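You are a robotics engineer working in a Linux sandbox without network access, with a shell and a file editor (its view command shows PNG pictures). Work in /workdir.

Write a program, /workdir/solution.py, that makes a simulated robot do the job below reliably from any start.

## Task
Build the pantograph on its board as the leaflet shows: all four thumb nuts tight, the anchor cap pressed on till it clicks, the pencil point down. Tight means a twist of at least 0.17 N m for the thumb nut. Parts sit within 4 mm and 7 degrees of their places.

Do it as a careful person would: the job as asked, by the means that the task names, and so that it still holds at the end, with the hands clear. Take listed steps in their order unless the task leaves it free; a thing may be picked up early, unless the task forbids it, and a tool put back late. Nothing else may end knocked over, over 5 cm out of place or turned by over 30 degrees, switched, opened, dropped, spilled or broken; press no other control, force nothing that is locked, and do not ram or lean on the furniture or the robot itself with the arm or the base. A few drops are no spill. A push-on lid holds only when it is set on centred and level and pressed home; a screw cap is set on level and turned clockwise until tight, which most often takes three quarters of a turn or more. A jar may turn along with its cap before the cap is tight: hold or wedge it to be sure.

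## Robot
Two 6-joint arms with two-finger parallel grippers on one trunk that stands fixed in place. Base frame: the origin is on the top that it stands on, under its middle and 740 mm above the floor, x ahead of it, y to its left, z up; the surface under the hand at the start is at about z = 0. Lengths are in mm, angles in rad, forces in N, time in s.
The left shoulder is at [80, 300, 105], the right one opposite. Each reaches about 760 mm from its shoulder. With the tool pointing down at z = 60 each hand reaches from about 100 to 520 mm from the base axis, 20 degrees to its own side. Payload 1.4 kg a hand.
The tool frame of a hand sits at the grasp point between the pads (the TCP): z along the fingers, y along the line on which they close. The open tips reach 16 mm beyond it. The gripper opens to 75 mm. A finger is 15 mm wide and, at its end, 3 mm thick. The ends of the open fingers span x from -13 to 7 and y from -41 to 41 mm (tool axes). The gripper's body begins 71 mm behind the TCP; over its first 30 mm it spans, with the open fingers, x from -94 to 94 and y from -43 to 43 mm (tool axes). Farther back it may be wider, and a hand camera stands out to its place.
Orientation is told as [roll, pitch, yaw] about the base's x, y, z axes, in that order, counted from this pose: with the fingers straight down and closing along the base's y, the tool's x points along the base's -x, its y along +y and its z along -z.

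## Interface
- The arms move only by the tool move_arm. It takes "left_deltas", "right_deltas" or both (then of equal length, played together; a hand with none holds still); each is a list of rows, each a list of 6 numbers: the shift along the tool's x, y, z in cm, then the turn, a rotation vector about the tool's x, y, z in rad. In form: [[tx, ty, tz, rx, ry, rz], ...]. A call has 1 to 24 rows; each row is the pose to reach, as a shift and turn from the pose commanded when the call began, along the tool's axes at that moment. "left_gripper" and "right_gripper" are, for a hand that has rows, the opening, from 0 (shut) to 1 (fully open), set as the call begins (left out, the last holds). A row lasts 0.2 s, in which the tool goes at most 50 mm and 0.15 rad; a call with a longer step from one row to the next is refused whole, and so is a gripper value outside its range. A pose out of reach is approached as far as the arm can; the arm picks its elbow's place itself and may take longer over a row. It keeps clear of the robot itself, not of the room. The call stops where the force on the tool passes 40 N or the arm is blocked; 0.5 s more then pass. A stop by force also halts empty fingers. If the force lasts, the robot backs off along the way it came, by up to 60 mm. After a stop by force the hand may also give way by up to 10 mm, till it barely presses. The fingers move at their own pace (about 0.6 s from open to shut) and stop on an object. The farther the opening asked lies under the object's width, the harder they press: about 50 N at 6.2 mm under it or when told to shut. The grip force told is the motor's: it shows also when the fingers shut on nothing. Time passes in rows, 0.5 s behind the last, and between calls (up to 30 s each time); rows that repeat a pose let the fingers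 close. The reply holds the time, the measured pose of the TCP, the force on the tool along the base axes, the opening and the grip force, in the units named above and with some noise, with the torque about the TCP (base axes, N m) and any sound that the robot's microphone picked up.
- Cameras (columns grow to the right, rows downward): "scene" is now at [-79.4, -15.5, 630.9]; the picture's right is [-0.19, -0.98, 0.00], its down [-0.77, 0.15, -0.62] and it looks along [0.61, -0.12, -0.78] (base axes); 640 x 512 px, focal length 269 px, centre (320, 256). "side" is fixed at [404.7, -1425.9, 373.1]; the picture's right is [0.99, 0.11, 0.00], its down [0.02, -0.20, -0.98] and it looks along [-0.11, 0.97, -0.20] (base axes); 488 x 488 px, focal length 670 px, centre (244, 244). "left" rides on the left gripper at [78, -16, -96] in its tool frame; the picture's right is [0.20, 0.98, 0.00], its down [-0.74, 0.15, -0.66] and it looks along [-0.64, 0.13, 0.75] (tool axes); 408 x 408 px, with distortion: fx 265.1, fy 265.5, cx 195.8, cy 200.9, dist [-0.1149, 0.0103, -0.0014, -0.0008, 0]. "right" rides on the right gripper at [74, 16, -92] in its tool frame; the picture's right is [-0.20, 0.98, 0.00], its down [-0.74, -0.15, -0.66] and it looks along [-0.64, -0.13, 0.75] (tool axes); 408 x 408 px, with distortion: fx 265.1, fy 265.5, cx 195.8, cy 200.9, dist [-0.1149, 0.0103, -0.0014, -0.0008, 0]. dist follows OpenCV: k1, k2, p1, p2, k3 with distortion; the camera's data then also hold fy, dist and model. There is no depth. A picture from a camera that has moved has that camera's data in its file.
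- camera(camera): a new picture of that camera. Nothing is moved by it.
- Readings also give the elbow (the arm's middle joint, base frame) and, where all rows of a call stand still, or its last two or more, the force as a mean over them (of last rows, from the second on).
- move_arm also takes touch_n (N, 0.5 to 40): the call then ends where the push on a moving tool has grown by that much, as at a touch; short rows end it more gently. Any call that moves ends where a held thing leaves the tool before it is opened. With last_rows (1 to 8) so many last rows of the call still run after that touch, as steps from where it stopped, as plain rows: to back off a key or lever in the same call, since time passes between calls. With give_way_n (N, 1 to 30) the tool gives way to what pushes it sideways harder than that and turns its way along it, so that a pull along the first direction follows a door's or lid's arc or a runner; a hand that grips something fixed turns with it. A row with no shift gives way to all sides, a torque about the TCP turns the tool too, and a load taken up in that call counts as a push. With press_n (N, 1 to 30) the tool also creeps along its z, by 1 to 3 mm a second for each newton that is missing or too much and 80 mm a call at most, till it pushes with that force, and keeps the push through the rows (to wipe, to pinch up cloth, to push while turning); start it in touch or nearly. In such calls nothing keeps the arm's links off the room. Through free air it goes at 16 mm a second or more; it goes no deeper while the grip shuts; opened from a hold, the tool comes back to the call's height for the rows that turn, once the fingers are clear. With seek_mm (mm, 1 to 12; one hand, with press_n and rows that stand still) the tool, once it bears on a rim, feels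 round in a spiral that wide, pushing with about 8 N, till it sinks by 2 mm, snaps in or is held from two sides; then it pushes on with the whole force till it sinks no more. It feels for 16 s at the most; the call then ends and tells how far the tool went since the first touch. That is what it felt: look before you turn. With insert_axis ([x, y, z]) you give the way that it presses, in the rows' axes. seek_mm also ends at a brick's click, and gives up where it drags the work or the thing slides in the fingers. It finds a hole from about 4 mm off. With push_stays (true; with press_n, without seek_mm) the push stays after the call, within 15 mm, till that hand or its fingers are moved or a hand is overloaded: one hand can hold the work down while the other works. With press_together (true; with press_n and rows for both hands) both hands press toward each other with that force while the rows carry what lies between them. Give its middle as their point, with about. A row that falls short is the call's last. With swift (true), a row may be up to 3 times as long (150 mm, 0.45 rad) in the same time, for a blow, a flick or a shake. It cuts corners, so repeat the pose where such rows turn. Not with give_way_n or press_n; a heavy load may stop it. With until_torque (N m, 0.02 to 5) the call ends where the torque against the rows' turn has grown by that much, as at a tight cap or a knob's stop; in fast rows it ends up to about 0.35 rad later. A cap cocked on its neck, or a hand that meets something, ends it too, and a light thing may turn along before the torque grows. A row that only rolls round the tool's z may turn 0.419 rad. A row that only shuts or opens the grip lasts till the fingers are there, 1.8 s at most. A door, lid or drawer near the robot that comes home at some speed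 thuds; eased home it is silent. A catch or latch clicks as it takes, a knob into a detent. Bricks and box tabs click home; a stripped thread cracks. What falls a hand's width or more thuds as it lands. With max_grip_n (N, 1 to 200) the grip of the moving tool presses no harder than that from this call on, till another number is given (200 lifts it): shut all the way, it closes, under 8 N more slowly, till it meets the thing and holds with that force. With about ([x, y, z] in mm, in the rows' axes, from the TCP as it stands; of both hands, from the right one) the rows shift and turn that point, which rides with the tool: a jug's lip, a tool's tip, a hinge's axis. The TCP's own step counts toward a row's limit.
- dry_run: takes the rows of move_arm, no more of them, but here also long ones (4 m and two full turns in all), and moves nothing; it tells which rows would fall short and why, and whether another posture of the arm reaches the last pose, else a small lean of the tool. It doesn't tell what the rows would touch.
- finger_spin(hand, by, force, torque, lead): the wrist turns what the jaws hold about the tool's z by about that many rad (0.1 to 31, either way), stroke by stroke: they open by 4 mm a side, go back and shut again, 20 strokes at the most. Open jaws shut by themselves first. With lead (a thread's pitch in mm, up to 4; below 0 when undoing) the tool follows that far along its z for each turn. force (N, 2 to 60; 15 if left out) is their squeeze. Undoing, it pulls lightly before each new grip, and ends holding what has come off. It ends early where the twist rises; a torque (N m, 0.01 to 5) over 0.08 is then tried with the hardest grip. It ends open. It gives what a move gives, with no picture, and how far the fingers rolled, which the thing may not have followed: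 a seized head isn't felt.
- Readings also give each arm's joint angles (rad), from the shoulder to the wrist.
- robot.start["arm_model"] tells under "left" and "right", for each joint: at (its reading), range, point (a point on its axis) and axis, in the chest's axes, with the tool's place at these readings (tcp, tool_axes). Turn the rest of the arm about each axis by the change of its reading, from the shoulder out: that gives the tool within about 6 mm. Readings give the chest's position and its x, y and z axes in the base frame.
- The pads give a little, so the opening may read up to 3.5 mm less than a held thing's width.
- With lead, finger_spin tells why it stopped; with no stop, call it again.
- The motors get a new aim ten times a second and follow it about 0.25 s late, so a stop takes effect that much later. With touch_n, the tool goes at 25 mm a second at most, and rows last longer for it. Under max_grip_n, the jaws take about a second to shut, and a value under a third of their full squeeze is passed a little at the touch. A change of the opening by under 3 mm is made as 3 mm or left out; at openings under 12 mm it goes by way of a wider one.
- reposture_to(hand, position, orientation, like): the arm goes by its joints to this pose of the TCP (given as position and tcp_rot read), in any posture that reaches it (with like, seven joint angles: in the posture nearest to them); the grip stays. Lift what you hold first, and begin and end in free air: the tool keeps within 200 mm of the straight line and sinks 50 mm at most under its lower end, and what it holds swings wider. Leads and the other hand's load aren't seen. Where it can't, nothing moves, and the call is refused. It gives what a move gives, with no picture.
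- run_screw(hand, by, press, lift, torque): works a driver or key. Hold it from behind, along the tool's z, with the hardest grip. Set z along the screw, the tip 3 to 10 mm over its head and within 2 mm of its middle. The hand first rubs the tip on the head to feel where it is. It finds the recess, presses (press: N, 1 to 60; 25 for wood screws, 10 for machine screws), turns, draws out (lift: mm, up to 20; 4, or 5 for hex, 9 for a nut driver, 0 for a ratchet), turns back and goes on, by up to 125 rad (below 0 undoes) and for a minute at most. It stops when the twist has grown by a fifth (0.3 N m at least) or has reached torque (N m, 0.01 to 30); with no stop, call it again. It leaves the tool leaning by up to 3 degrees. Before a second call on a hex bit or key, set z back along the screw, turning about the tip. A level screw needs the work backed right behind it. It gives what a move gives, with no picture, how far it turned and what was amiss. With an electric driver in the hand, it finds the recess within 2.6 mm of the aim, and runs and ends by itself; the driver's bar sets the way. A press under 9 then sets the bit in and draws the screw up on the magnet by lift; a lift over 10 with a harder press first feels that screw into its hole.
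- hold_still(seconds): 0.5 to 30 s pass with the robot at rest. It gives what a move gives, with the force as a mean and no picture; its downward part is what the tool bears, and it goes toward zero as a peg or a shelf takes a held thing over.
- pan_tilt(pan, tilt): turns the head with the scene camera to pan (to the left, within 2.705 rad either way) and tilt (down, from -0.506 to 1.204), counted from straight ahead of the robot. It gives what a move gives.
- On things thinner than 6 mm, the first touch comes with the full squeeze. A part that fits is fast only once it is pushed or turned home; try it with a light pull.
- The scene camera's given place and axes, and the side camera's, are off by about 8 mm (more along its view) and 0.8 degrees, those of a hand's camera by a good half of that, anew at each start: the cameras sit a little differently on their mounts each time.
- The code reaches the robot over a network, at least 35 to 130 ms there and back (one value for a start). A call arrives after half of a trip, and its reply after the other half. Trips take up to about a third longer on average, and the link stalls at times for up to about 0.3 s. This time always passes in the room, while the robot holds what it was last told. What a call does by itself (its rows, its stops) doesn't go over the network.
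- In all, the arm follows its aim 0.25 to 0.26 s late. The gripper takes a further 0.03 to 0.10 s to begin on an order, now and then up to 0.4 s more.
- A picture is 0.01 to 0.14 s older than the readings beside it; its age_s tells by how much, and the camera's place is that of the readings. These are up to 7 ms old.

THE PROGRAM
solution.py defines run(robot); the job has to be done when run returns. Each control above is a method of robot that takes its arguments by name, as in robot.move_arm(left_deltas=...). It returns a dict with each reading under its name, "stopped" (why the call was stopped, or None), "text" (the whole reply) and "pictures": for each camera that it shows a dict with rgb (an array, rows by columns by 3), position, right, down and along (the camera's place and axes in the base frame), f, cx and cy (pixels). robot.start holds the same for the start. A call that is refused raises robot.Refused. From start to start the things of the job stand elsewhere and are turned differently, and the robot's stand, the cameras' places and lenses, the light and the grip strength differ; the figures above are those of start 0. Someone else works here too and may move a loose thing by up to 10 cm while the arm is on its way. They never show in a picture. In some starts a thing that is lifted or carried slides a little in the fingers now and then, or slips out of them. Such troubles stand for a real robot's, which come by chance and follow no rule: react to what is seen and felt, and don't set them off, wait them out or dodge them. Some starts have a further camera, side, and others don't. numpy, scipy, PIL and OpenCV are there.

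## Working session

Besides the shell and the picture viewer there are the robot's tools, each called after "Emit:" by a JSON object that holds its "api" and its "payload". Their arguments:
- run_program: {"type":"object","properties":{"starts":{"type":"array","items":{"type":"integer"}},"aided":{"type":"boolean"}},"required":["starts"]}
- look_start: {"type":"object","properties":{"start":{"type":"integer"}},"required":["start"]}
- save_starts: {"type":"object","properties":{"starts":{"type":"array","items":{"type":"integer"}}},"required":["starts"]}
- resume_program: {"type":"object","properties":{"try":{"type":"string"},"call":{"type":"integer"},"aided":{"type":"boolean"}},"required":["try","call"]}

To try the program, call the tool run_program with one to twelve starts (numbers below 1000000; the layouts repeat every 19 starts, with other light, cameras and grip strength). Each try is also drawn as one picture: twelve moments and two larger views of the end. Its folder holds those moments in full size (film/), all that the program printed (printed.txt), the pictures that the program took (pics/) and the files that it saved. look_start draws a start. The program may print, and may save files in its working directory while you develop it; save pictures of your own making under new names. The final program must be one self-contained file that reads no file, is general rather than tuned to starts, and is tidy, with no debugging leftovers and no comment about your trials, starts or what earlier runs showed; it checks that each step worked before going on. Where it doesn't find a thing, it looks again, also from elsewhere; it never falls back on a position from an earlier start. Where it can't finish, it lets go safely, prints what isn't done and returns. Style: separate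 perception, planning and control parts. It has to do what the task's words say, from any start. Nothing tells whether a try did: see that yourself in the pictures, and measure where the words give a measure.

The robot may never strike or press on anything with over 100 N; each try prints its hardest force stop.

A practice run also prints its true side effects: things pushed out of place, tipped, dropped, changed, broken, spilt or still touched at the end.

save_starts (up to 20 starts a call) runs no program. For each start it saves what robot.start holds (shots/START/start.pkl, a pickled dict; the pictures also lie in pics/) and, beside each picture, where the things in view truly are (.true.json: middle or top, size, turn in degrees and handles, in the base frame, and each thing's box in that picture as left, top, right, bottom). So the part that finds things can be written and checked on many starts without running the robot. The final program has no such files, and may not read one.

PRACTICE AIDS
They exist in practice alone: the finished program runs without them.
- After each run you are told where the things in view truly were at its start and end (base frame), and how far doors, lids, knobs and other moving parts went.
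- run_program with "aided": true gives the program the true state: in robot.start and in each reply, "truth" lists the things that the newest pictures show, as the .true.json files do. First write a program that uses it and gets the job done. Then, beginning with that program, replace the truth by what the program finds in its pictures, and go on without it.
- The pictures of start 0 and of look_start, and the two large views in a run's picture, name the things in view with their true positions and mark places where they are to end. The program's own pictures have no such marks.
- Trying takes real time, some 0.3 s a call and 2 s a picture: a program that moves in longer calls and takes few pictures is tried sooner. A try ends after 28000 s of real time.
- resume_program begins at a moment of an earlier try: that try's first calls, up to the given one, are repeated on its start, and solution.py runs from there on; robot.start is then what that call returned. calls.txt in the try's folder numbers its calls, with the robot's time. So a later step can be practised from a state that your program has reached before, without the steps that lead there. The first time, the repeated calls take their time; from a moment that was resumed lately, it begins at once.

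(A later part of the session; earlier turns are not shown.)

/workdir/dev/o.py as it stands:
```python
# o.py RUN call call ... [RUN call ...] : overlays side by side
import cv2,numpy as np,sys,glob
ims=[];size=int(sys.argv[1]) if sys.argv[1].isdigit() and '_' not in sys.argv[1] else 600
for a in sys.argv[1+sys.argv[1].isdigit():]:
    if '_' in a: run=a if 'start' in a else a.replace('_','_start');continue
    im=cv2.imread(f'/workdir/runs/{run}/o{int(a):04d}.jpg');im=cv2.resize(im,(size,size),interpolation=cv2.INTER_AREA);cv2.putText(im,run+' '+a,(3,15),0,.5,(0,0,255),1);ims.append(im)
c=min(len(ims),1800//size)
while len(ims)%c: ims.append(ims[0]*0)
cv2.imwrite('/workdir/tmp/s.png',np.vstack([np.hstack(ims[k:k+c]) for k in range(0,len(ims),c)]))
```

```bash
cd /workdir/dev; ./lg 048_216 240 600 'line up|offset' 230 | head -150
```

```text
 240.6 c135 look 135 r: board 130 q0.99 d0.6/2; black_pivot 12 q0.82 d0.4/4; black_pivot 25 q0.86 d0.3/11
 240.6 c135 SEATED black pivot [-0.26 0.01 -0.03 7.25 -2.39 -6.21] true-est [ 0.7 -0.5] low 11.0/11.0 tilt 0/0
 240.6 c135 CHECKPOINT 135 cpu 42
 240.6 c135 DONE pivot in the right pocket 0
 240.6 c135 CHECKPOINT 135 cpu 42
 250.3 c139 look 139 r: pivot_board 50 q0.92 d0.4/1
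 250.3 c139 guesses 12 False 0.99 S0 z-0 [((0.96), 0.78)] | 0.99 S0 z-0 [((0.96), 0.78)] | 0.98 S0 z-0 [((0.92), 0.8)] | 0.93 S90 z-1 [((0.86), 0.88)]
 258.5 c141 look 141 r: pivot_board 35 q0.87 d0.7/2
 258.5 c141 guesses 12 False 0.89 S0 z1 [((0.96), 0.78), ((0.52), 0.81)] | 0.89 S0 z1 [((0.92), 0.8), ((0.53), 0.81)] | 0.88 S0 z1 [((0.96), 0.78), ((0.51), 0.81)] | 0.80 S90 z1 [((0.86), 0.88), ((0.47), 0.75)]
 258.5 c141 ADOPTED tracer pivot true-est [-0.1 -0.2] low 0.0/-0.0 tilt 0/0
 258.5 c141 PLAN tracer pivot cost 0.7 take 0.4 direct 0.7 right final grip [ 0. 0. 36.] lean -0 q [-0.58 0.33 0.22 -0.59 0.02 0.06] [ 0.96 0.42 0.03 -0.5 0.04 -0.19]
 263.2 c143 look 143 r: !tracer_pivot 32 q0.47 d0.8/12; pivot_board 38 q0.95 d0.8/1
 263.2 c143 drift 0.3
 265.5 c145 look 145 r: tracer_pivot 27 q0.94 d0.3/7; pivot_board 37 q0.97 d0.2/2; tracer_pivot 26 q0.93 d0.1/7
 265.5 c145 drift 0.3
 267.9 c147 look 147 r: pivot_board 32 q0.91 d0.1/0; tracer_pivot 17 q0.94 d0.0/2
 267.9 c148 look 148 r: pivot_board 32 q0.91 d0.0/0; tracer_pivot 17 q0.93 d0.0/1
 267.9 c148 before grip true-est [-0.1 0.1] low 0.0/-0.0 tilt 0/0 aside [0. 0. 0.] left [-0. -0.04 0.04]
 270.6 c150 gripped 4.8 52.6
 270.6 c150 in hand [-0.08 0.04 0.1 2.5 1.48 0.59]
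 272.6 c152 look 152 r: pivot_board 36 q0.97 d0.4/1; tracer_pivot 31 q0.97 d0.7/14
 272.6 c152 grip check [ 0.54 0.07 0.25 3.76 -10.29 4.44] true-est [-0.1 -0.2] low 19.0/18.6 tilt 0/1
 281.3 c155 look 155 r: board 111 q0.96 d0.9/3; black_pivot 26 q0.83 d0.1/6; tracer_pivot 31 q0.88 d0.2/19
 281.3 c155 grip check [ -0.17 -0.03 -0.03 3.31 -3. -16.98] true-est [ 0.2 -0.7] low 51.0/51.3 tilt 1/0
 283.5 c157 look 157 r: board 99 q0.97 d0.6/2; black_pivot 26 q0.91 d0.2/2
 287.7 c161 look 161 r: board 100 q0.98 d0.4/2; black_pivot 26 q0.90 d0.1/2
 289.0 c163 look 163 r: board 98 q0.97 d0.2/1; black_pivot 26 q0.89 d0.1/3
 290.4 c165 look 165 r: board 99 q0.98 d0.1/1; black_pivot 27 q0.91 d0.1/2
 293.0 c166 sunk 1.5
 293.0 c167 look 167 r: board 93 q0.98 d0.7/2; black_pivot 27 q0.91 d0.1/1
 297.0 c171 look 171 r: board 107 q0.95 d0.5/1; black_pivot 15 q0.89 d0.2/1; black_pivot 26 q0.86 d0.1/2; tracer_pivot 21 q0.82 d0.5/12
 297.0 c171 SEATED tracer pivot [-0.3 -0.26 -0.03 -1.75 -9.29 4.07] true-est [ 0.3 -0.9] low 11.0/11.0 tilt 0/1
 297.0 c171 CHECKPOINT 171 cpu 49
 297.0 c171 DONE pivot in the tracer pocket 0
 297.0 c171 CHECKPOINT 171 cpu 49
 311.2 c176 look 176 l: finger 76 q0.80 d0.1/2; finger 80 q0.86 d0.1/3; bar_board 62 q0.98 d2.0/4
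 311.2 c176 guesses 2 [0. 1. 1. 1.] 1.00 S0 z26 [((0.97), 0.9)] | 0.94 u1 z26 [((0.97), 0.9)]
 317.5 c178 look 178 l: finger 79 q0.85 d0.1/2; finger 79 q0.80 d0.1/2; bar_board 74 q0.97 d2.0/6
 317.5 c178 guesses 2 [1. 2. 1. 2.] 1.00 S1 z25 [((0.97), 0.9), ((0.97), 0.9)] | 0.94 u1 z25 [((0.97), 0.9), ((0.97), 0.9)]
 317.5 c178 ADOPTED plain long bar true-est [55.9 3.9] low 26.0/25.8 tilt 0/0
 317.5 c178 found socket bar 0.56 (([378.38, 179.4 , 18. ]), (0.0))
 317.5 c178 PLAN plain long bar cost 2.0 take 1.7 direct 2.0 left final grip [-55. 0. 14.] lean -0 q [ 0.02 0.1 0.5 -0.52 0.01 1.53] [-0.77 0.4 0.11 -0.43 0. -0.14]
 322.0 c180 look 180 l: plain_long_bar 37 q0.97 d0.5/7; finger 78 q0.78 d0.1/2; finger 78 q0.65 d0.1/1; bar_board 48 q0.98 d1.7/1
 322.0 c180 drift 0.3
 324.2 c182 look 182 l: plain_long_bar 57 q0.76 d1.0/3; finger 80 q0.75 d0.1/1; !finger 79 q0.42 d0.2/1; bar_board 39 q0.98 d1.3/3; plain_long_bar 60 q0.67 d0.2/2; plain_long_bar 60 q0.67 d0.2/2; plain_long_bar 60 q0.69 d2.3/9
 324.2 c182 drift 0.6
 326.9 c184 look 184 l: bar_board 29 q0.97 d0.7/2; !plain_long_bar 32 q0.48 d1.2/12; !plain_long_bar 32 q0.48 d1.2/12; !plain_long_bar 32 q0.52 d1.3/20
 326.9 c185 look 185 l: bar_board 29 q0.97 d0.0/0; !plain_long_bar 32 q0.42 d1.0/3
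 326.9 c185 before grip true-est [55.8 4.2] low 26.0/25.3 tilt 0/0 aside [0. 0. 0.] left [-0.15 -0.13 -1.19]
 329.5 c187 gripped 21.1 52.9
 329.5 c187 in hand [-0.08 -0.11 -1.2 6.87 -0.32 1.25]
 331.5 c189 look 189 l: bar_board 40 q0.96 d0.4/1; plain_long_bar 38 q0.62 d2.0/33; !plain_long_bar 38 q0.49 d0.6/7; plain_long_bar 38 q0.62 d0.7/56
 331.5 c189 grip check [ 0.7 0.13 -1.15 0.62 22.13 0.64] true-est [56.2 3.2] low 26.0/42.5 tilt 0/1
 341.3 c193 look 193 l: board 133 q0.93 d7.9/5; tracer_pivot 20 q0.88 d0.2/14; plain_long_bar 80 q0.58 d1.4/6; plain_long_bar 80 q0.57 d1.4/6; !plain_long_bar 82 q0.53 d1.2/38
 341.3 c193 grip check [-0.45 -0.09 0.35 0.22 -1.55 -1.72] true-est [ 66.4 282.4] low 26.0/70.9 tilt 0/0
 343.4 c195 look 195 l: board 121 q0.93 d0.5/1; tracer_pivot 23 q0.90 d0.1/7; plain_long_bar 81 q0.64 d0.9/4
 346.3 c198 look 198 l: board 118 q0.92 d0.8/2; tracer_pivot 22 q0.92 d0.1/6; plain_long_bar 81 q0.63 d0.6/2
 348.5 c200 look 200 l: board 104 q0.96 d0.3/1; tracer_pivot 25 q0.89 d0.1/7; plain_long_bar 81 q0.71 d0.4/1
 351.4 c202 look 202 l: board 101 q0.91 d0.4/0; tracer_pivot 25 q0.90 d0.1/2; plain_long_bar 67 q0.65 d0.2/1
 353.8 c204 look 204 l: board 97 q0.91 d0.3/1; !black_pivot 8 q0.64 d0.1/4; tracer_pivot 23 q0.85 d0.1/3; plain_long_bar 54 q0.78 d0.1/2
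 355.0 c205 sunk 1.5
 355.0 c206 look 206 l: board 95 q0.91 d0.3/1; black_pivot 8 q0.85 d0.2/6; tracer_pivot 23 q0.88 d0.1/1; plain_long_bar 57 q0.78 d0.1/3
 359.3 c210 look 210 l: board 119 q0.97 d0.7/2; black_pivot 9 q0.82 d0.1/1; tracer_pivot 22 q0.90 d0.0/2; plain_long_bar 120 q0.94 d0.5/4
 359.3 c210 SEATED plain long bar [-0.03 -0.48 -0.02 -0.78 1.41 -1.78] true-est [ 60.9 281.5] low 26.0/28.8 tilt 0/0
 359.3 c210 CHECKPOINT 210 cpu 56
 359.3 c210 DONE plain long bar from the anchor to the top place 0
 359.3 c210 CHECKPOINT 210 cpu 57
 364.4 c212 look 212 l: bar_board 82 q0.99 d1.6/5
 364.4 c212 guesses 2 [1. 1. 1. 1.] 1.00 S0 z26 [((0.97), 0.92)] | 0.94 u5 z27 [((0.97), 0.92)]
 372.0 c215 look 215 l: bar_board 81 q0.96 d0.7/2
 372.0 c215 guesses 2 [2. 2. 2. 2.] 0.98 S0 z26 [((0.97), 0.92), ((0.88), 0.91)] | 0.92 u4 z25 [((0.97), 0.92), ((0.88), 0.91)]
 372.0 c215 ADOPTED short bar true-est [0.1 0.3] low 26.0/26.0 tilt 0/0
 372.0 c215 found socket bar 0.46 (([415.38, 275.9 , 26. ]), (0.0))
 372.0 c215 PLAN short bar cost 1.9 take 1.1 direct 1.9 left final grip [-1.93 0. 14.97] lean -10 q [ 0.12 -0.12 0.69 -0.5 0.18 1.43] [-0.97 0.65 -0.31 -0.44 0.02 0.05]
 383.3 c218 look 218 l: short_bar 32 q0.88 d0.3/2; bar_board 56 q0.91 d0.7/2
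 383.3 c218 drift 0.5
 385.5 c220 look 220 l: short_bar 32 q0.97 d0.9/8; bar_board 30 q0.84 d1.3/4; short_bar 32 q0.97 d0.4/5
 385.5 c220 drift 0.6
 387.9 c222 look 222 l: bar_board 18 q0.68 d0.3/1; !bar_board 101 q0.52 d0.6/2; !bar_board 101 q0.52 d0.6/2; short_bar 32 q0.91 d0.3/4
 387.9 c223 look 223 l: bar_board 18 q0.68 d0.0/0; !bar_board 101 q0.50 d0.3/1; !bar_board 108 q0.49 d2.3/34; short_bar 32 q0.91 d0.2/4
 387.9 c223 before grip true-est [-0.1 0.7] low 26.0/25.5 tilt 0/0 aside [0. 0. 0.] left [-0.82 -0.68 0.05]
 390.8 c225 gripped 21.1 53.0
 390.8 c225 in hand [-0.8 -0.61 0.17 -0.62 -1.06 -6.01]
 393.0 c227 look 227 l: bar_board 27 q0.82 d0.4/1; short_bar 37 q0.92 d0.3/9
 393.0 c227 grip check [ 0.01 0.13 0.15 0.12 -7.12 3.84] true-est [0.1 0.5] low 46.0/45.2 tilt 0/1
 399.7 c230 look 230 l: board 131 q0.99 d0.9/1; pivot_board 11 q0.70 d0.0/0; !black_pivot 8 q0.81 d0.3/4; tracer_pivot 22 q0.91 d0.1/2; plain_long_bar 66 q0.91 d0.5/2; short_bar 71 q0.67 d0.2/4; short_bar 71 q0.64 d0.3/4; short_ba
 399.7 c230 grip check [ 0.12 0.01 -0.06 1.98 -3.55 -0.64] true-est [ 0.9 -0.9] low 76.0/75.6 tilt 0/0
 401.9 c232 look 232 l: board 128 q0.98 d0.2/1; pivot_board 12 q0.66 d0.4/1; tracer_pivot 14 q0.85 d0.0/4; plain_long_bar 70 q0.90 d0.4/2; short_bar 73 q0.61 d0.6/4
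 403.6 c234 look 234 l: board 129 q0.95 d0.2/0; pivot_board 12 q0.70 d0.3/0; tracer_pivot 15 q0.92 d0.1/1; plain_long_bar 69 q0.89 d0.3/2; short_bar 73 q0.64 d0.4/3
 406.4 c237 look 237 l: board 129 q0.98 d1.1/2; pivot_board 12 q0.71 d0.2/0; tracer_pivot 14 q0.77 d0.2/0; plain_long_bar 68 q0.91 d0.2/1; short_bar 73 q0.65 d0.4/2
 408.0 c239 look 239 l: board 118 q0.97 d0.3/1; pivot_board 12 q0.74 d0.1/0; tracer_pivot 12 q0.83 d0.1/2; plain_long_bar 71 q0.90 d0.1/1; short_bar 74 q0.65 d0.3/1
 410.6 c241 look 241 l: board 113 q0.95 d0.3/1; !black_pivot 9 q0.57 d0.4/8; plain_long_bar 64 q0.87 d0.0/2; short_bar 72 q0.63 d0.1/1
 413.8 c243 look 243 l: board 114 q0.84 d0.2/0; black_pivot 10 q0.76 d0.5/7; plain_long_bar 54 q0.80 d0.1/2; short_bar 40 q0.76 d0.8/3
 416.3 c245 look 245 l: board 109 q0.81 d0.2/0; !black_pivot 10 q0.64 d0.3/4; plain_long_bar 54 q0.82 d0.1/2; short_bar 35 q0.72 d0.4/3
 417.8 c246 sunk 1.5
 417.8 c247 look 247 l: board 106 q0.81 d0.4/1; !black_pivot 10 q0.62 d0.4/4; !black_pivot 8 q0.81 d0.2/2; plain_long_bar 53 q0.76 d0.1/1; short_bar 36 q0.76 d0.6/2
 422.0 c251 look 251 l: board 107 q0.94 d1.0/0; !pivot_board 10 q0.71 d0.4/1; !black_pivot 9 q0.51 d0.4/4; black_pivot 9 q0.86 d0.1/2; plain_long_bar 72 q0.88 d0.1/1; short_bar 65 q0.86 d0.7/4
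 422.0 c251 SEATED short bar [ 0.28 -0.44 0.02 -1.54 1.04 -1.16] true-est [ 0.4 -0.5] low 29.0/28.9 tilt 0/0
 422.0 c251 CHECKPOINT 251 cpu 66
 422.0 c251 DONE short bar from the tracer to the right place 0
 422.0 c251 CHECKPOINT 251 cpu 66
 427.9 c254 look 254 l: bar_board 56 q0.81 d1.0/2
 432.2 c256 look 256 l: bar_board 52 q0.94 d0.4/1
 432.2 c256 guesses 4 [1. 1. 1. 0.] 0.40 S0 z26 [((0.74), -0.05)] | 0.34 u1 z23 [((0.74), -0.06)] | 0.31 S0 z25 [((0.55), -0.04)] | 0.26 u1 z24 [((0.56), -0.04)]
 440.4 c259 look 259 l: bar_board 29 q0.92 d0.7/2
 440.4 c259 guesses 4 [2. 2. 1. 0.] 0.40 S0 z25 [((0.74), -0.05), ((0.65), 0.02)] | 0.33 u2 z25 [((0.74), -0.06), ((0.65), 0.0)] | 0.32 S0 z25 [((0.55), -0.04), ((0.59), -0.06)] | 0.26 u0 z25 [((0.56), -0.04), ((0.59), -0.07)]
 451.0 c264 found socket bar 0.00 (([391.05, 312.26, 26. ]), (0.0))
 451.0 c264 look 264 s: board 149 q0.98 d0.8/1; bar_board 90 q0.87 d0.2/0; pivot_board 84 q0.75 d0.2/0
 454.2 c266 found socket bar 0.02 (([393.45, 311.97, 26. ]), (0.0))
 454.2 c266 look 266 s: board 149 q0.99 d0.5/1; bar_board 90 q0.76 d0.2/0; pivot_board 84 q0.76 d0.2/0
 457.6 c268 found socket bar -0.02 (([391.02, 310.08, 26. ]), (0.0))
 457.6 c268 look 268 s: board 159 q0.99 d0.6/0; bar_board 90 q0.87 d0.2/1; pivot_board 78 q0.72 d0.6/1
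 463.9 c270 look 270 l: bar_board 56 q0.96 d1.0/4
 463.9 c270 guesses 4 [1. 1. 1. 0.] 0.53 S0 z26 [((0.97), -0.03)] | 0.47 u1 z24 [((0.97), -0.04)] | 0.25 u7 z11 [((0.57), -0.08)] | 0.23 S0 z26 [((0.38), -0.04)]
 471.5 c272 look 272 l: bar_board 41 q0.74 d0.5/1
 471.5 c272 guesses 4 [2. 1. 2. 0.] 0.77 S0 z25 [((0.97), -0.03), ((0.97), 0.93)] | 0.71 u2 z24 [((0.97), -0.04), ((0.97), 0.92)] | 0.25 S0 z25 [((0.38), -0.04), ((0.53), -0.11)] | 0.22 u7 z13 [((0.57), -0.08), ((0.51), -0.11)]
 475.2 c274 look 274 l: bar_board 34 q0.97 d0.7/2; board 58 q0.90 d0.3/1
 475.2 c274 guesses 4 [2. 2. 2. 1.] 0.53 S0 z25 [((0.97), -0.03), ((0.97), 0.93), ((0.09), -0.09)] | 0.50 S1 z24 [((0.38), -0.04), ((0.53), -0.11), ((0.94), 0.92)] | 0.47 u2 z24 [((0.97), -0.04), ((0.97), 0.92), ((0.08), -0.09)] |
 506.7 c283 look 283 r: bar_board 41 q0.69 d4.0/9; bar_board 61 q0.62 d4.5/9; bar_board 64 q0.74 d8.9/6
 532.7 c289 look 289 l: bar_board 77 q0.99 d0.3/2
 536.5 c291 look 291 l: bar_board 58 q0.98 d0.4/2
 536.5 c291 guesses 4 [1. 0. 1. 1.] 0.38 S0 z25 [((0.67), -0.03)] | 0.33 S0 z26 [((0.57), -0.02)] | 0.32 u3 z24 [((0.68), -0.04)] | 0.27 u5 z25 [((0.57), -0.03)]
 543.3 c293 look 293 l: bar_board 41 q0.98 d0.4/1
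 543.3 c293 guesses 4 [2. 1. 2. 1.] 0.38 S0 z25 [((0.67), -0.03), ((0.71), -0.06)] | 0.33 S0 z25 [((0.57), -0.02), ((0.5), 0.03)] | 0.32 u1 z25 [((0.68), -0.04), ((0.7), -0.06)] | 0.27 u2 z25 [((0.57), -0.03), ((0.51), 0.03)]
 546.6 c295 look 295 l: bar_board 43 q0.98 d0.5/2; board 43 q0.91 d0.3/1
 551.1 c297 look 297 l: bar_board 53 q0.98 d0.7/2
 551.1 c297 guesses 4 [1. 0. 1. 1.] 0.45 S0 z26 [((0.76), 0.02)] | 0.39 u2 z25 [((0.77), 0.01)] | 0.29 S0 z26 [((0.5), -0.05)] | 0.21 u2 z25 [((0.47), -0.05)]
 557.8 c299 look 299 l: bar_board 54 q0.98 d0.4/1
 557.8 c299 guesses 4 [2. 1. 2. 1.] 0.41 S0 z25 [((0.76), 0.02), ((0.69), -0.07)] | 0.35 u1 z25 [((0.77), 0.01), ((0.68), -0.07)] | 0.31 S0 z25 [((0.5), -0.05), ((0.57), -0.01)] | 0.24 u2 z25 [((0.47), -0.05), ((0.54), -0.01)]
 561.9 c301 look 301 l: board 15 q0.56 d1.8/3; board 47 q0.83 d3.2/6; board 47 q0.97 d3.1/8; !bar_board 72 q0.41 d2.7/6; !bar_board 86 q0.51 d2.5/6; bar_board 71 q0.57 d2.8/2
 566.7 c303 look 303 l: bar_board 50 q0.98 d0.4/2
 566.7 c303 guesses 4 [1. 0. 1. 0.] 0.94 S0 z25 [((0.84), 0.92)] | 0.89 u2 z24 [((0.86), 0.92)] | 0.23 S0 z26 [((0.4), -0.07)] | 0.17 u3 z19 [((0.43), -0.09)]
 573.6 c305 look 305 l: bar_board 36 q0.97 d0.3/1
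 573.6 c305 guesses 4 [2. 1. 1. 0.] 0.59 S0 z25 [((0.84), 0.92), ((0.41), -0.07)] | 0.53 u0 z25 [((0.86), 0.92), ((0.4), -0.07)] | 0.32 S0 z25 [((0.4), -0.07), ((0.74), -0.04)] | 0.26 u2 z23 [((0.43), -0.09), ((0.75), -0.04)]
 577.9 c307 look 307 l: bar_board 20 q0.95 d0.3/1
 577.9 c307 guesses 4 [2. 1. 1. 0.] 0.55 S0 z25 [((0.4), -0.07), ((0.74), -0.04), ((0.97), 0.95)] | 0.50 u1 z24 [((0.43), -0.09), ((0.75), -0.04), ((0.97), 0.96)] | 0.47 S0 z25 [((0.84), 0.92), ((0.41), -0.07), ((0.42), -0.06)] | 
 583.0 c309 look 309 l: bar_board 39 q0.97 d0.5/2
 583.0 c309 guesses 4 [3. 1. 2. 0.] 0.66 S0 z25 [((0.4), -0.07), ((0.74), -0.04), ((0.97), 0.95), ((0.94), 0.92)] | 0.60 u1 z24 [((0.43), -0.09), ((0.75), -0.04), ((0.97), 0.96), ((0.94), 0.92)] | 0.35 S0 z25 [((0.84), 0.92), ((0.
 583.0 c309 ADOPTED socket bar true-est [ -62. -282.5] low 29.0/26.0 tilt 0/0
 583.0 c309 PLAN socket bar cost 6.1 take 2.3 direct 6.1 left final grip [50.84 0. 15.43] lean -20 q [ 0.2 0.37 0.26 -0.49 -0.34 1.35] [-0.86 0.87 -0.61 -0.19 -0.36 1.52]
 586.4 c311 look 311 l: socket_bar 16 q0.94 d0.4/0; bar_board 42 q0.98 d0.5/2
 586.4 c311 drift 0.0
 586.4 c311 SETBACK the socket bar is no longer where it was
 593.9 c315 look 315 l: !socket_bar 49 q0.48 d0.4/4; !socket_bar 49 q0.48 d0.4/4; !socket_bar 49 q0.48 d0.4/5; bar_board 53 q0.94 d0.2/0
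 593.9 c315 guesses 4 [1. 1. 1. 0.] 0.40 S0 z26 [((0.74), -0.05)] | 0.33 u1 z24 [((0.72), -0.06)] | 0.32 S0 z25 [((0.55), -0.04)] | 0.32 u12 z11 [((0.69), -0.06)]
```

```bash
cd /workdir && cat src/f_bench.py
```

```text
# ======================================================================================================
# Perception: keeping track of the things on the table
# ======================================================================================================

PART_NAMES = ('pencil', 'socket bar', 'plain long bar', *['short bar'] * 2, 'tracer pivot', *['black pivot'] * 3,
              *['thumb nut'] * 4, 'anchor cap')
FACING_ROBOT = np.arange(-130, -49, 4) * DEG


class Bench:
    """The robot's two hands and all that it knows of the table. seated holds the parts that are built in, and
    astray tells that a board is no longer where it is thought to be."""

    def __init__(self, robot):
        self.robot, self.world = robot, World()
        add = self.world.add
        self.hands = [Hand(robot, self.world, name) for name in HANDS]
        for hand, other in zip(self.hands, self.hands[::-1]):
            hand.other = other
        self.head = add('head', [], None, np.eye(4))
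        self.head_camera = add('camera', [], self.head, np.eye(4), spread(6, 6, 11, 0.01, 0.01, 0.01))
        self.stand, self.leaflet = add('stand', stand_solids(), None, np.eye(4)), add('leaflet', leaflet_solids())
        self.board = add('pantograph board', board_solids())
        self.rack, self.tray = add('bar board', rack_solids()), add('pivot board', tray_solids())
        self.boards = [self.board, self.rack, self.tray]
        self.parts = [add(name, KINDS[name].solids) for name in PART_NAMES]
        self.seated, self.astray, self.view = [], False, None

    def pose(self, body):
        return self.world.pose(body)

    def middle(self, part):
        return carry(self.pose(part), part.kind.middle)

    def loose(self):
        return [part for part in self.parts if part not in self.seated and all(part is not hand.held for hand in self.hands)]

    def board_near(self, place):
        return min(self.boards, key=lambda board: apart(place_of(board.pose), place))

    def forget(self, body):
        self.world.put(body, None, None, np.zeros((6, 6)))

    def unsettle(self, body, distance, angle):
        self.world.doubt(body, sliding(self.pose(body), distance, angle))

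    def lay(self, part, pose, covariance):
        """Starts the estimate of a loose part, counted from the board that it lies on, if any."""
        under = [board for board in self.boards
                 if (np.abs(place_of(inverse(self.pose(board)) @ pose)) < board.solids[0].vertices.max(0))[:2].all()]
        parent = under[0] if under else None
        self.world.put(part, parent, inverse(self.pose(parent)) @ pose, covariance)

    def gripped(self, hand, part, grip):
        """The part is now between the jaws, which have centred it and laid their faces against it."""
        world = self.world
        world.hand_over(part, hand.model)
        hand.held = part
        say('in hand', twist_of(part.pose @ grip) * [1, 1, 1, 1e3, 1e3, 1e3])  # DEV
        axes = adjoint(grip @ shift(0, 0, 8))
        world.doubt(part, axes @ spread(0.4, 2, 0.3, 0.04, 0.01, 0.04) @ axes.T)
        world.doubt(part, spread(0, 0, 0, 0, 0, 0.2 * part.kind.is_pivot))
        trust = np.diag([0, 1 / 0.2 ** 2, 0, 1 / 0.006 ** 2, 0, part.kind.is_bar / 0.006 ** 2])
        back = np.linalg.inv(axes)
        world.fuse(hand.model, part, inverse(grip), back.T @ trust @ back, np.zeros((6, 6)))

    # Measuring things that are about where they are thought to be

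    def fit(self, body, extra=0.0, whole=False):
        """Fits a body to the newest view; extra is more doubt about its pose."""
        pose, matrix = self.world.between(self.view.camera, body)
        covariance = matrix @ self.world.covariance @ matrix.T + extra
        fit = track(self.view, body, pose, covariance, whole)
        log_fit(self.view, body, pose, covariance, fit)  # DEV
        return fit

    def measure(self, body, extra=None, least=0.0):
        """Takes a good fit into the estimate. Where the body is not where it should be, tries with extra doubt."""
        fit, camera = self.fit(body), self.view.camera
        if extra is not None and fit.expected > 12 and fit.quality < 0.7:
            first, second = self.fit(body, whole=True), self.fit(body, extra, whole=True)
            gain, rise = second.quality - first.quality, (self.pose(camera) @ (second.pose - first.pose))[2, 3]
            fair = gain > 0.2 and second.quality > 0.72 and rise < 2
            if second.good and second.support > first.support + 6 and (fair or gain > 0.45):
                say('MOVED', body.name, twist_of(inverse(first.pose) @ second.pose) * [1, 1, 1, 1e3, 1e3, 1e3])  # DEV
                self.world.doubt(body, extra)
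                floor = spread(*[0.5] * 3, *[0.003] * 3) + self.depth_doubt(body, second.pose)
                self.world.fuse(camera, body, second.seen, second.information, floor)
                fit = self.fit(body)
        if fit.good and fit.quality > least:
            floor = spread(*[0.05] * 3, *[2e-4] * 3) if body in self.boards else spread(*[0.2] * 3, *[0.005] * 3)
            self.world.fuse(camera, body, fit.seen, fit.information, floor + self.depth_doubt(body, fit.pose))
        return fit

    def depth_doubt(self, body, pose):
        """A part's size in the picture tells little of its distance, as glare and shade shift its edges by a pixel."""
        ray = place_of(inverse(pose)) - body.solids[0].middle
        error = np.r_[ray * np.linalg.norm(ray) / (self.view.focal[0] * body.solids[0].radius), 0, 0, 0]
        return np.outer(error, error) * (body.name in KINDS)

    def look(self, hand, part=None, extra=None):
        """Takes a picture with the hand's camera, measures the boards and what is built, and gives the part's fit."""
        reply = self.robot.camera(camera=hand.name)
        hand.listen(reply)
        view = self.view = View(self.world, hand.camera, reply['pictures'][hand.name])
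        if hand.held is None and hand.width > 12 and hand.finger_looks < 6:
            hand.finger_looks += 1
            for finger in hand.fingers:
                self.measure(finger)
            view.mask_fingers()

        def distance(body):
            return np.linalg.norm(place_of(view.pose_of(body)))

        for board in sorted(self.boards, key=distance):
            if distance(board) < 420:
                self.follow_board(board)
        for other in self.seated:
            if other is not part and distance(other) < 240:
                self.measure(other)
        fit = part and self.measure(part, extra)
        log_look(self, hand)  # DEV
        return fit

    def follow_board(self, board):
        for distance, angle in ((6, 0.04), (20, 0.08)):
            fit = self.measure(board, sliding(self.pose(board), distance, angle))
            if fit.support > 0.3 * fit.expected - 5:
                return
        if not self.astray:
            self.astray = True
            raise Setback(f'the {board.name} is no longer where it was')

    # Finding things

    def survey(self, pan=0.0):
        """Takes a picture from the head, and finds in it the boards and parts that are not where they were."""
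        self.robot.pan_tilt(pan=pan, tilt=1.0)
        picture = self.robot.camera(camera='scene')['pictures']['scene']
        self.head.pose = camera_pose(picture)
        self.view = View(self.world, self.head_camera, picture)
        self.find_boards()
        if all(board.known for board in self.boards):
            self.find_parts()
        log_look(self, None)  # DEV

    def find_boards(self):
        view, lost = self.view, [board for board in self.boards if not (board.known and self.measure(board).good)]
        if not lost:
            return
        colours = Colours(view)

        def matches(board, woods, top, count):
            found = sightings(view, colours.evidence(*woods), board.solids[0].vertices, top, FACING_ROBOT, 6, count)
            return [pose @ shift(0, 0, -top) for score, pose in found if score > 0.25]

        walnut, pine = matches(self.board, ['walnut'], BOARD_TOP, 1), matches(self.rack, ['pine', 'beech'], PINE_TOP, 2)
        if self.rack.known:
            pine.sort(key=lambda pose: apart(place_of(pose), place_of(self.rack.pose)))
        else:
            beech, back = colours.evidence('beech'), inverse(self.pose(view.camera))
            pine.sort(key=lambda pose: -beech[view.silhouette([(self.rack.solids[0], back @ pose)], 0)].mean())
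        for board, pose in [*zip([self.board], walnut), *zip([self.rack, self.tray], pine if len(pine) == 2 else [])]:
            if board in lost:
                self.world.put(board, None, pose, sliding(pose, 7, 0.04))
                self.measure(board)
        if self.board.known and not self.leaflet.known:
            pose = self.board.pose @ shift(25, 160, 0)
            self.world.put(self.leaflet, None, pose, spread(40, 22, 0.1, 1e-3, 1e-3, 0.06))
            fit = max((self.fit(self.leaflet) for _ in range(4)), key=lambda fit: fit.support)
            self.leaflet.pose = self.pose(view.camera) @ fit.pose if fit.quality > 0.3 else pose

    def find_parts(self, but=None):
        """Forgets the loose parts that the newest view does not show in their places, and seeks those that are lost."""
        colours, loose = Colours(self.view), [part for part in self.loose() if part is not but]
        terrain = Terrain(self.world, loose)
        for part in loose:
            if part.known and plausibility(self.view, colours.unexplained(part), part, self.view.pose_of(part)) < 0.1:
                self.forget(part)
        for part in loose:
            if not part.known:
                self.find(part, colours.unexplained(part), terrain)

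    def find(self, part, evidence, terrain):
        """Lays a part where it best fits the newest view, lying in its usual way; a place far from its board counts less."""
        def score(pose):
            return plausibility(self.view, evidence, part, inverse(self.pose(self.view.camera)) @ pose)

        poses = [pose for _, sighting in part_sightings(self.view, evidence, part, 3)
                 for pose, _ in self.ways_to_lie(terrain, part, sighting, 2 if part.name == 'socket bar' else 1)]
        ways = [(np.nan_to_num(score(pose)) * np.interp(apart(place_of(pose), self.home(part)), (350, 600), (1, 0.15)), pose)
                for pose in poses]
        ways += [(max(0.3, 3 * np.nan_to_num(score(pose), nan=1)), pose) for pose in self.in_tube(part)]
        best, pose = max(ways, key=lambda way: way[0], default=(0, None))
        say('found', part.name, '%.2f' % best, pose is not None and (place_of(pose), tilt_of(pose) / DEG))  # DEV
        if best > 0.15:
            self.lay(part, pose, sliding(pose, 4, 0.05))

    def home(self, part):
        return place_of((self.rack if part.kind.is_bar else self.tray).pose)

    def shows(self, part, least=0.2):
        """Whether the newest view has the part's colours where the part should be, or cannot tell."""
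        return not likeness(self.view, Colours(self.view).unexplained(part), part, self.view.pose_of(part)) < least

    def in_tube(self, part):
        return [self.pose(self.tray) @ shift(*TUBE_SITE, TUBE_FLOOR)] if part.name == 'pencil' else []

    def ways_to_lie(self, terrain, part, sighting, most=None):
        eye = place_of(self.pose(self.view.camera))
        return [(pose, steady) for attitude, steady in attitudes(part.kind, yaw_of(sighting))[:most]
                for pose in resting_poses(terrain, part.kind, eye, sighting, attitude)]

    def sight(self, part, place):
        """Where the newest view shows something like the part, as near to a place as may be."""
        found = part_sightings(self.view, Colours(self.view).unexplained(part), part, 4)
        return max(found, key=lambda pair: pair[0] - apart(place_of(pair[1]), place) / 80, default=(0, None))[1]

    def guesses(self, part, sighting):
        """The ways that the part may lie at a sighting."""
        near = self.board_near(place_of(sighting))
        ways = self.ways_to_lie(Terrain(self.world, self.loose()), part, sighting)
        ways += [(pose, False) for pose in self.in_tube(part) if apart(place_of(pose), place_of(sighting)) < 70]
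        self.lay(part, sighting, sliding(sighting, 4, 0.05))
        return [Guess(self.world, part, near, pose, steady) for pose, steady in ways]

    def weed(self, guesses, count):
        """Tests guesses against the newest view and keeps the best."""
        evidence = Colours(self.view).unexplained(guesses[0].part) if guesses else None
        return sorted((guess for guess in guesses if guess.test(self.view, evidence)), key=lambda guess: -guess.score)[:count]

    def adopt(self, guess):
        """Takes a guess for the truth; another part that was thought to be there is not."""
        part, pose = guess.part, self.pose(guess.near) @ guess.settled()
        self.lay(part, pose, guess.doubt(pose))
        self.measure(part, least=0.7)
        for other in self.loose():
            if other is not part and other.known and apart(self.middle(other), self.middle(part)) < 17:
                self.forget(other)
```

```bash
cd /workdir/dev && ./lg 048_216 0 60 'line up|offset' 260 | grep -E 'found|look' | head -50; ls ../runs/048_start216/o*.jpg | head -12; python o.py 800 048_start216 176 178
```

```text
 16.9 c8 found pencil 2.00 (([ 396.1 , -361.36, 4. ]), (0.00013252481240917416))
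 16.9 c8 found socket bar 0.74 (([321.52, 329.71, 26. ]), (0.0))
 16.9 c8 found plain long bar 0.78 (([378.53, 334.67, 26. ]), (0.0))
 16.9 c8 found short bar 0.82 (([266.99, 327.23, 26. ]), (0.0))
 16.9 c8 found short bar 0.76 (([209.97, 324.76, 26. ]), (0.0))
 16.9 c8 found tracer pivot 0.67 (([ 318.33, -467.7 , -0.1 ]), (0.0))
 16.9 c8 found black pivot 0.75 (([ 319.72, -356.99, 12.9 ]), (0.0))
 16.9 c8 found black pivot 0.73 (([ 319.72, -243.87, 12.9 ]), (0.0))
 16.9 c8 found black pivot 0.69 (([ 444.22, -431.74, -0.1 ]), (0.0))
 16.9 c8 found thumb nut 0.89 (([ 218.71, -318.62, 18. ]), (0.0))
 16.9 c8 found thumb nut 0.93 (([ 378.03, -448.07, 18. ]), (0.0))
 16.9 c8 found thumb nut 0.87 (([ 280.94, -258.87, 18. ]), (0.0))
 16.9 c8 found thumb nut 0.86 (([ 343.17, -306.17, 18. ]), (0.0))
 16.9 c8 found anchor cap 0.84 (([ 395.86, -396.13, 18. ]), (0.0))
 16.9 c8 look 8 s: board 183 q0.97 d11.4/17; bar_board 90 q0.88 d4.9/9; pivot_board 84 q0.86 d11.0/9; leaflet 101 q0.99 d13.0/70; leaflet 100 q0.99 d13.0/70; leaflet 100 q0.99 d13.0/70; leaflet 100 q0.99 d13.0/70
 30.4 c10 look 10 l: finger 75 q0.88 d3.8/1; finger 74 q0.84 d2.2/3; bar_board 41 q0.90 d31.0/119
 30.4 c10 found socket bar 0.73 (([408.08, 319.66, 18. ]), (0.0))
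 30.4 c10 found plain long bar 0.78 (([341.39, 337.62, 26. ]), (0.0))
 30.4 c10 found short bar 0.92 (([287.79, 327.87, 26. ]), (0.0))
 39.8 c12 look 12 l: finger 76 q0.84 d0.1/1; finger 79 q0.74 d0.1/3; bar_board 51 q0.96 d17.9/6
 39.8 c12 found socket bar 0.71 (([394.47, 324.98, 26. ]), (0.0))
 39.8 c12 found plain long bar 0.78 (([335.95, 334.73, 26. ]), (0.0))
 39.8 c12 found short bar 0.86 (([279.87, 324.98, 26. ]), (0.0))
 51.8 c15 look 15 r: finger 78 q0.86 d6.0/7; finger 77 q0.87 d2.7/6; pivot_board 71 q0.96 d5.7/59
 51.8 c15 found black pivot 0.54 (([ 323.67, -254.83, 12.9 ]), (0.0))
 57.4 c17 look 17 r: finger 75 q0.79 d0.1/2; finger 73 q0.68 d0.2/2; pivot_board 80 q0.99 d0.6/4
../runs/048_start216/o0008.jpg
../runs/048_start216/o0010.jpg
../runs/048_start216/o0012.jpg
../runs/048_start216/o0015.jpg
../runs/048_start216/o0017.jpg
../runs/048_start216/o0019.jpg
../runs/048_start216/o0021.jpg
../runs/048_start216/o0023.jpg
../runs/048_start216/o0025.jpg
../runs/048_start216/o0027.jpg
../runs/048_start216/o0029.jpg
../runs/048_start216/o0033.jpg
```

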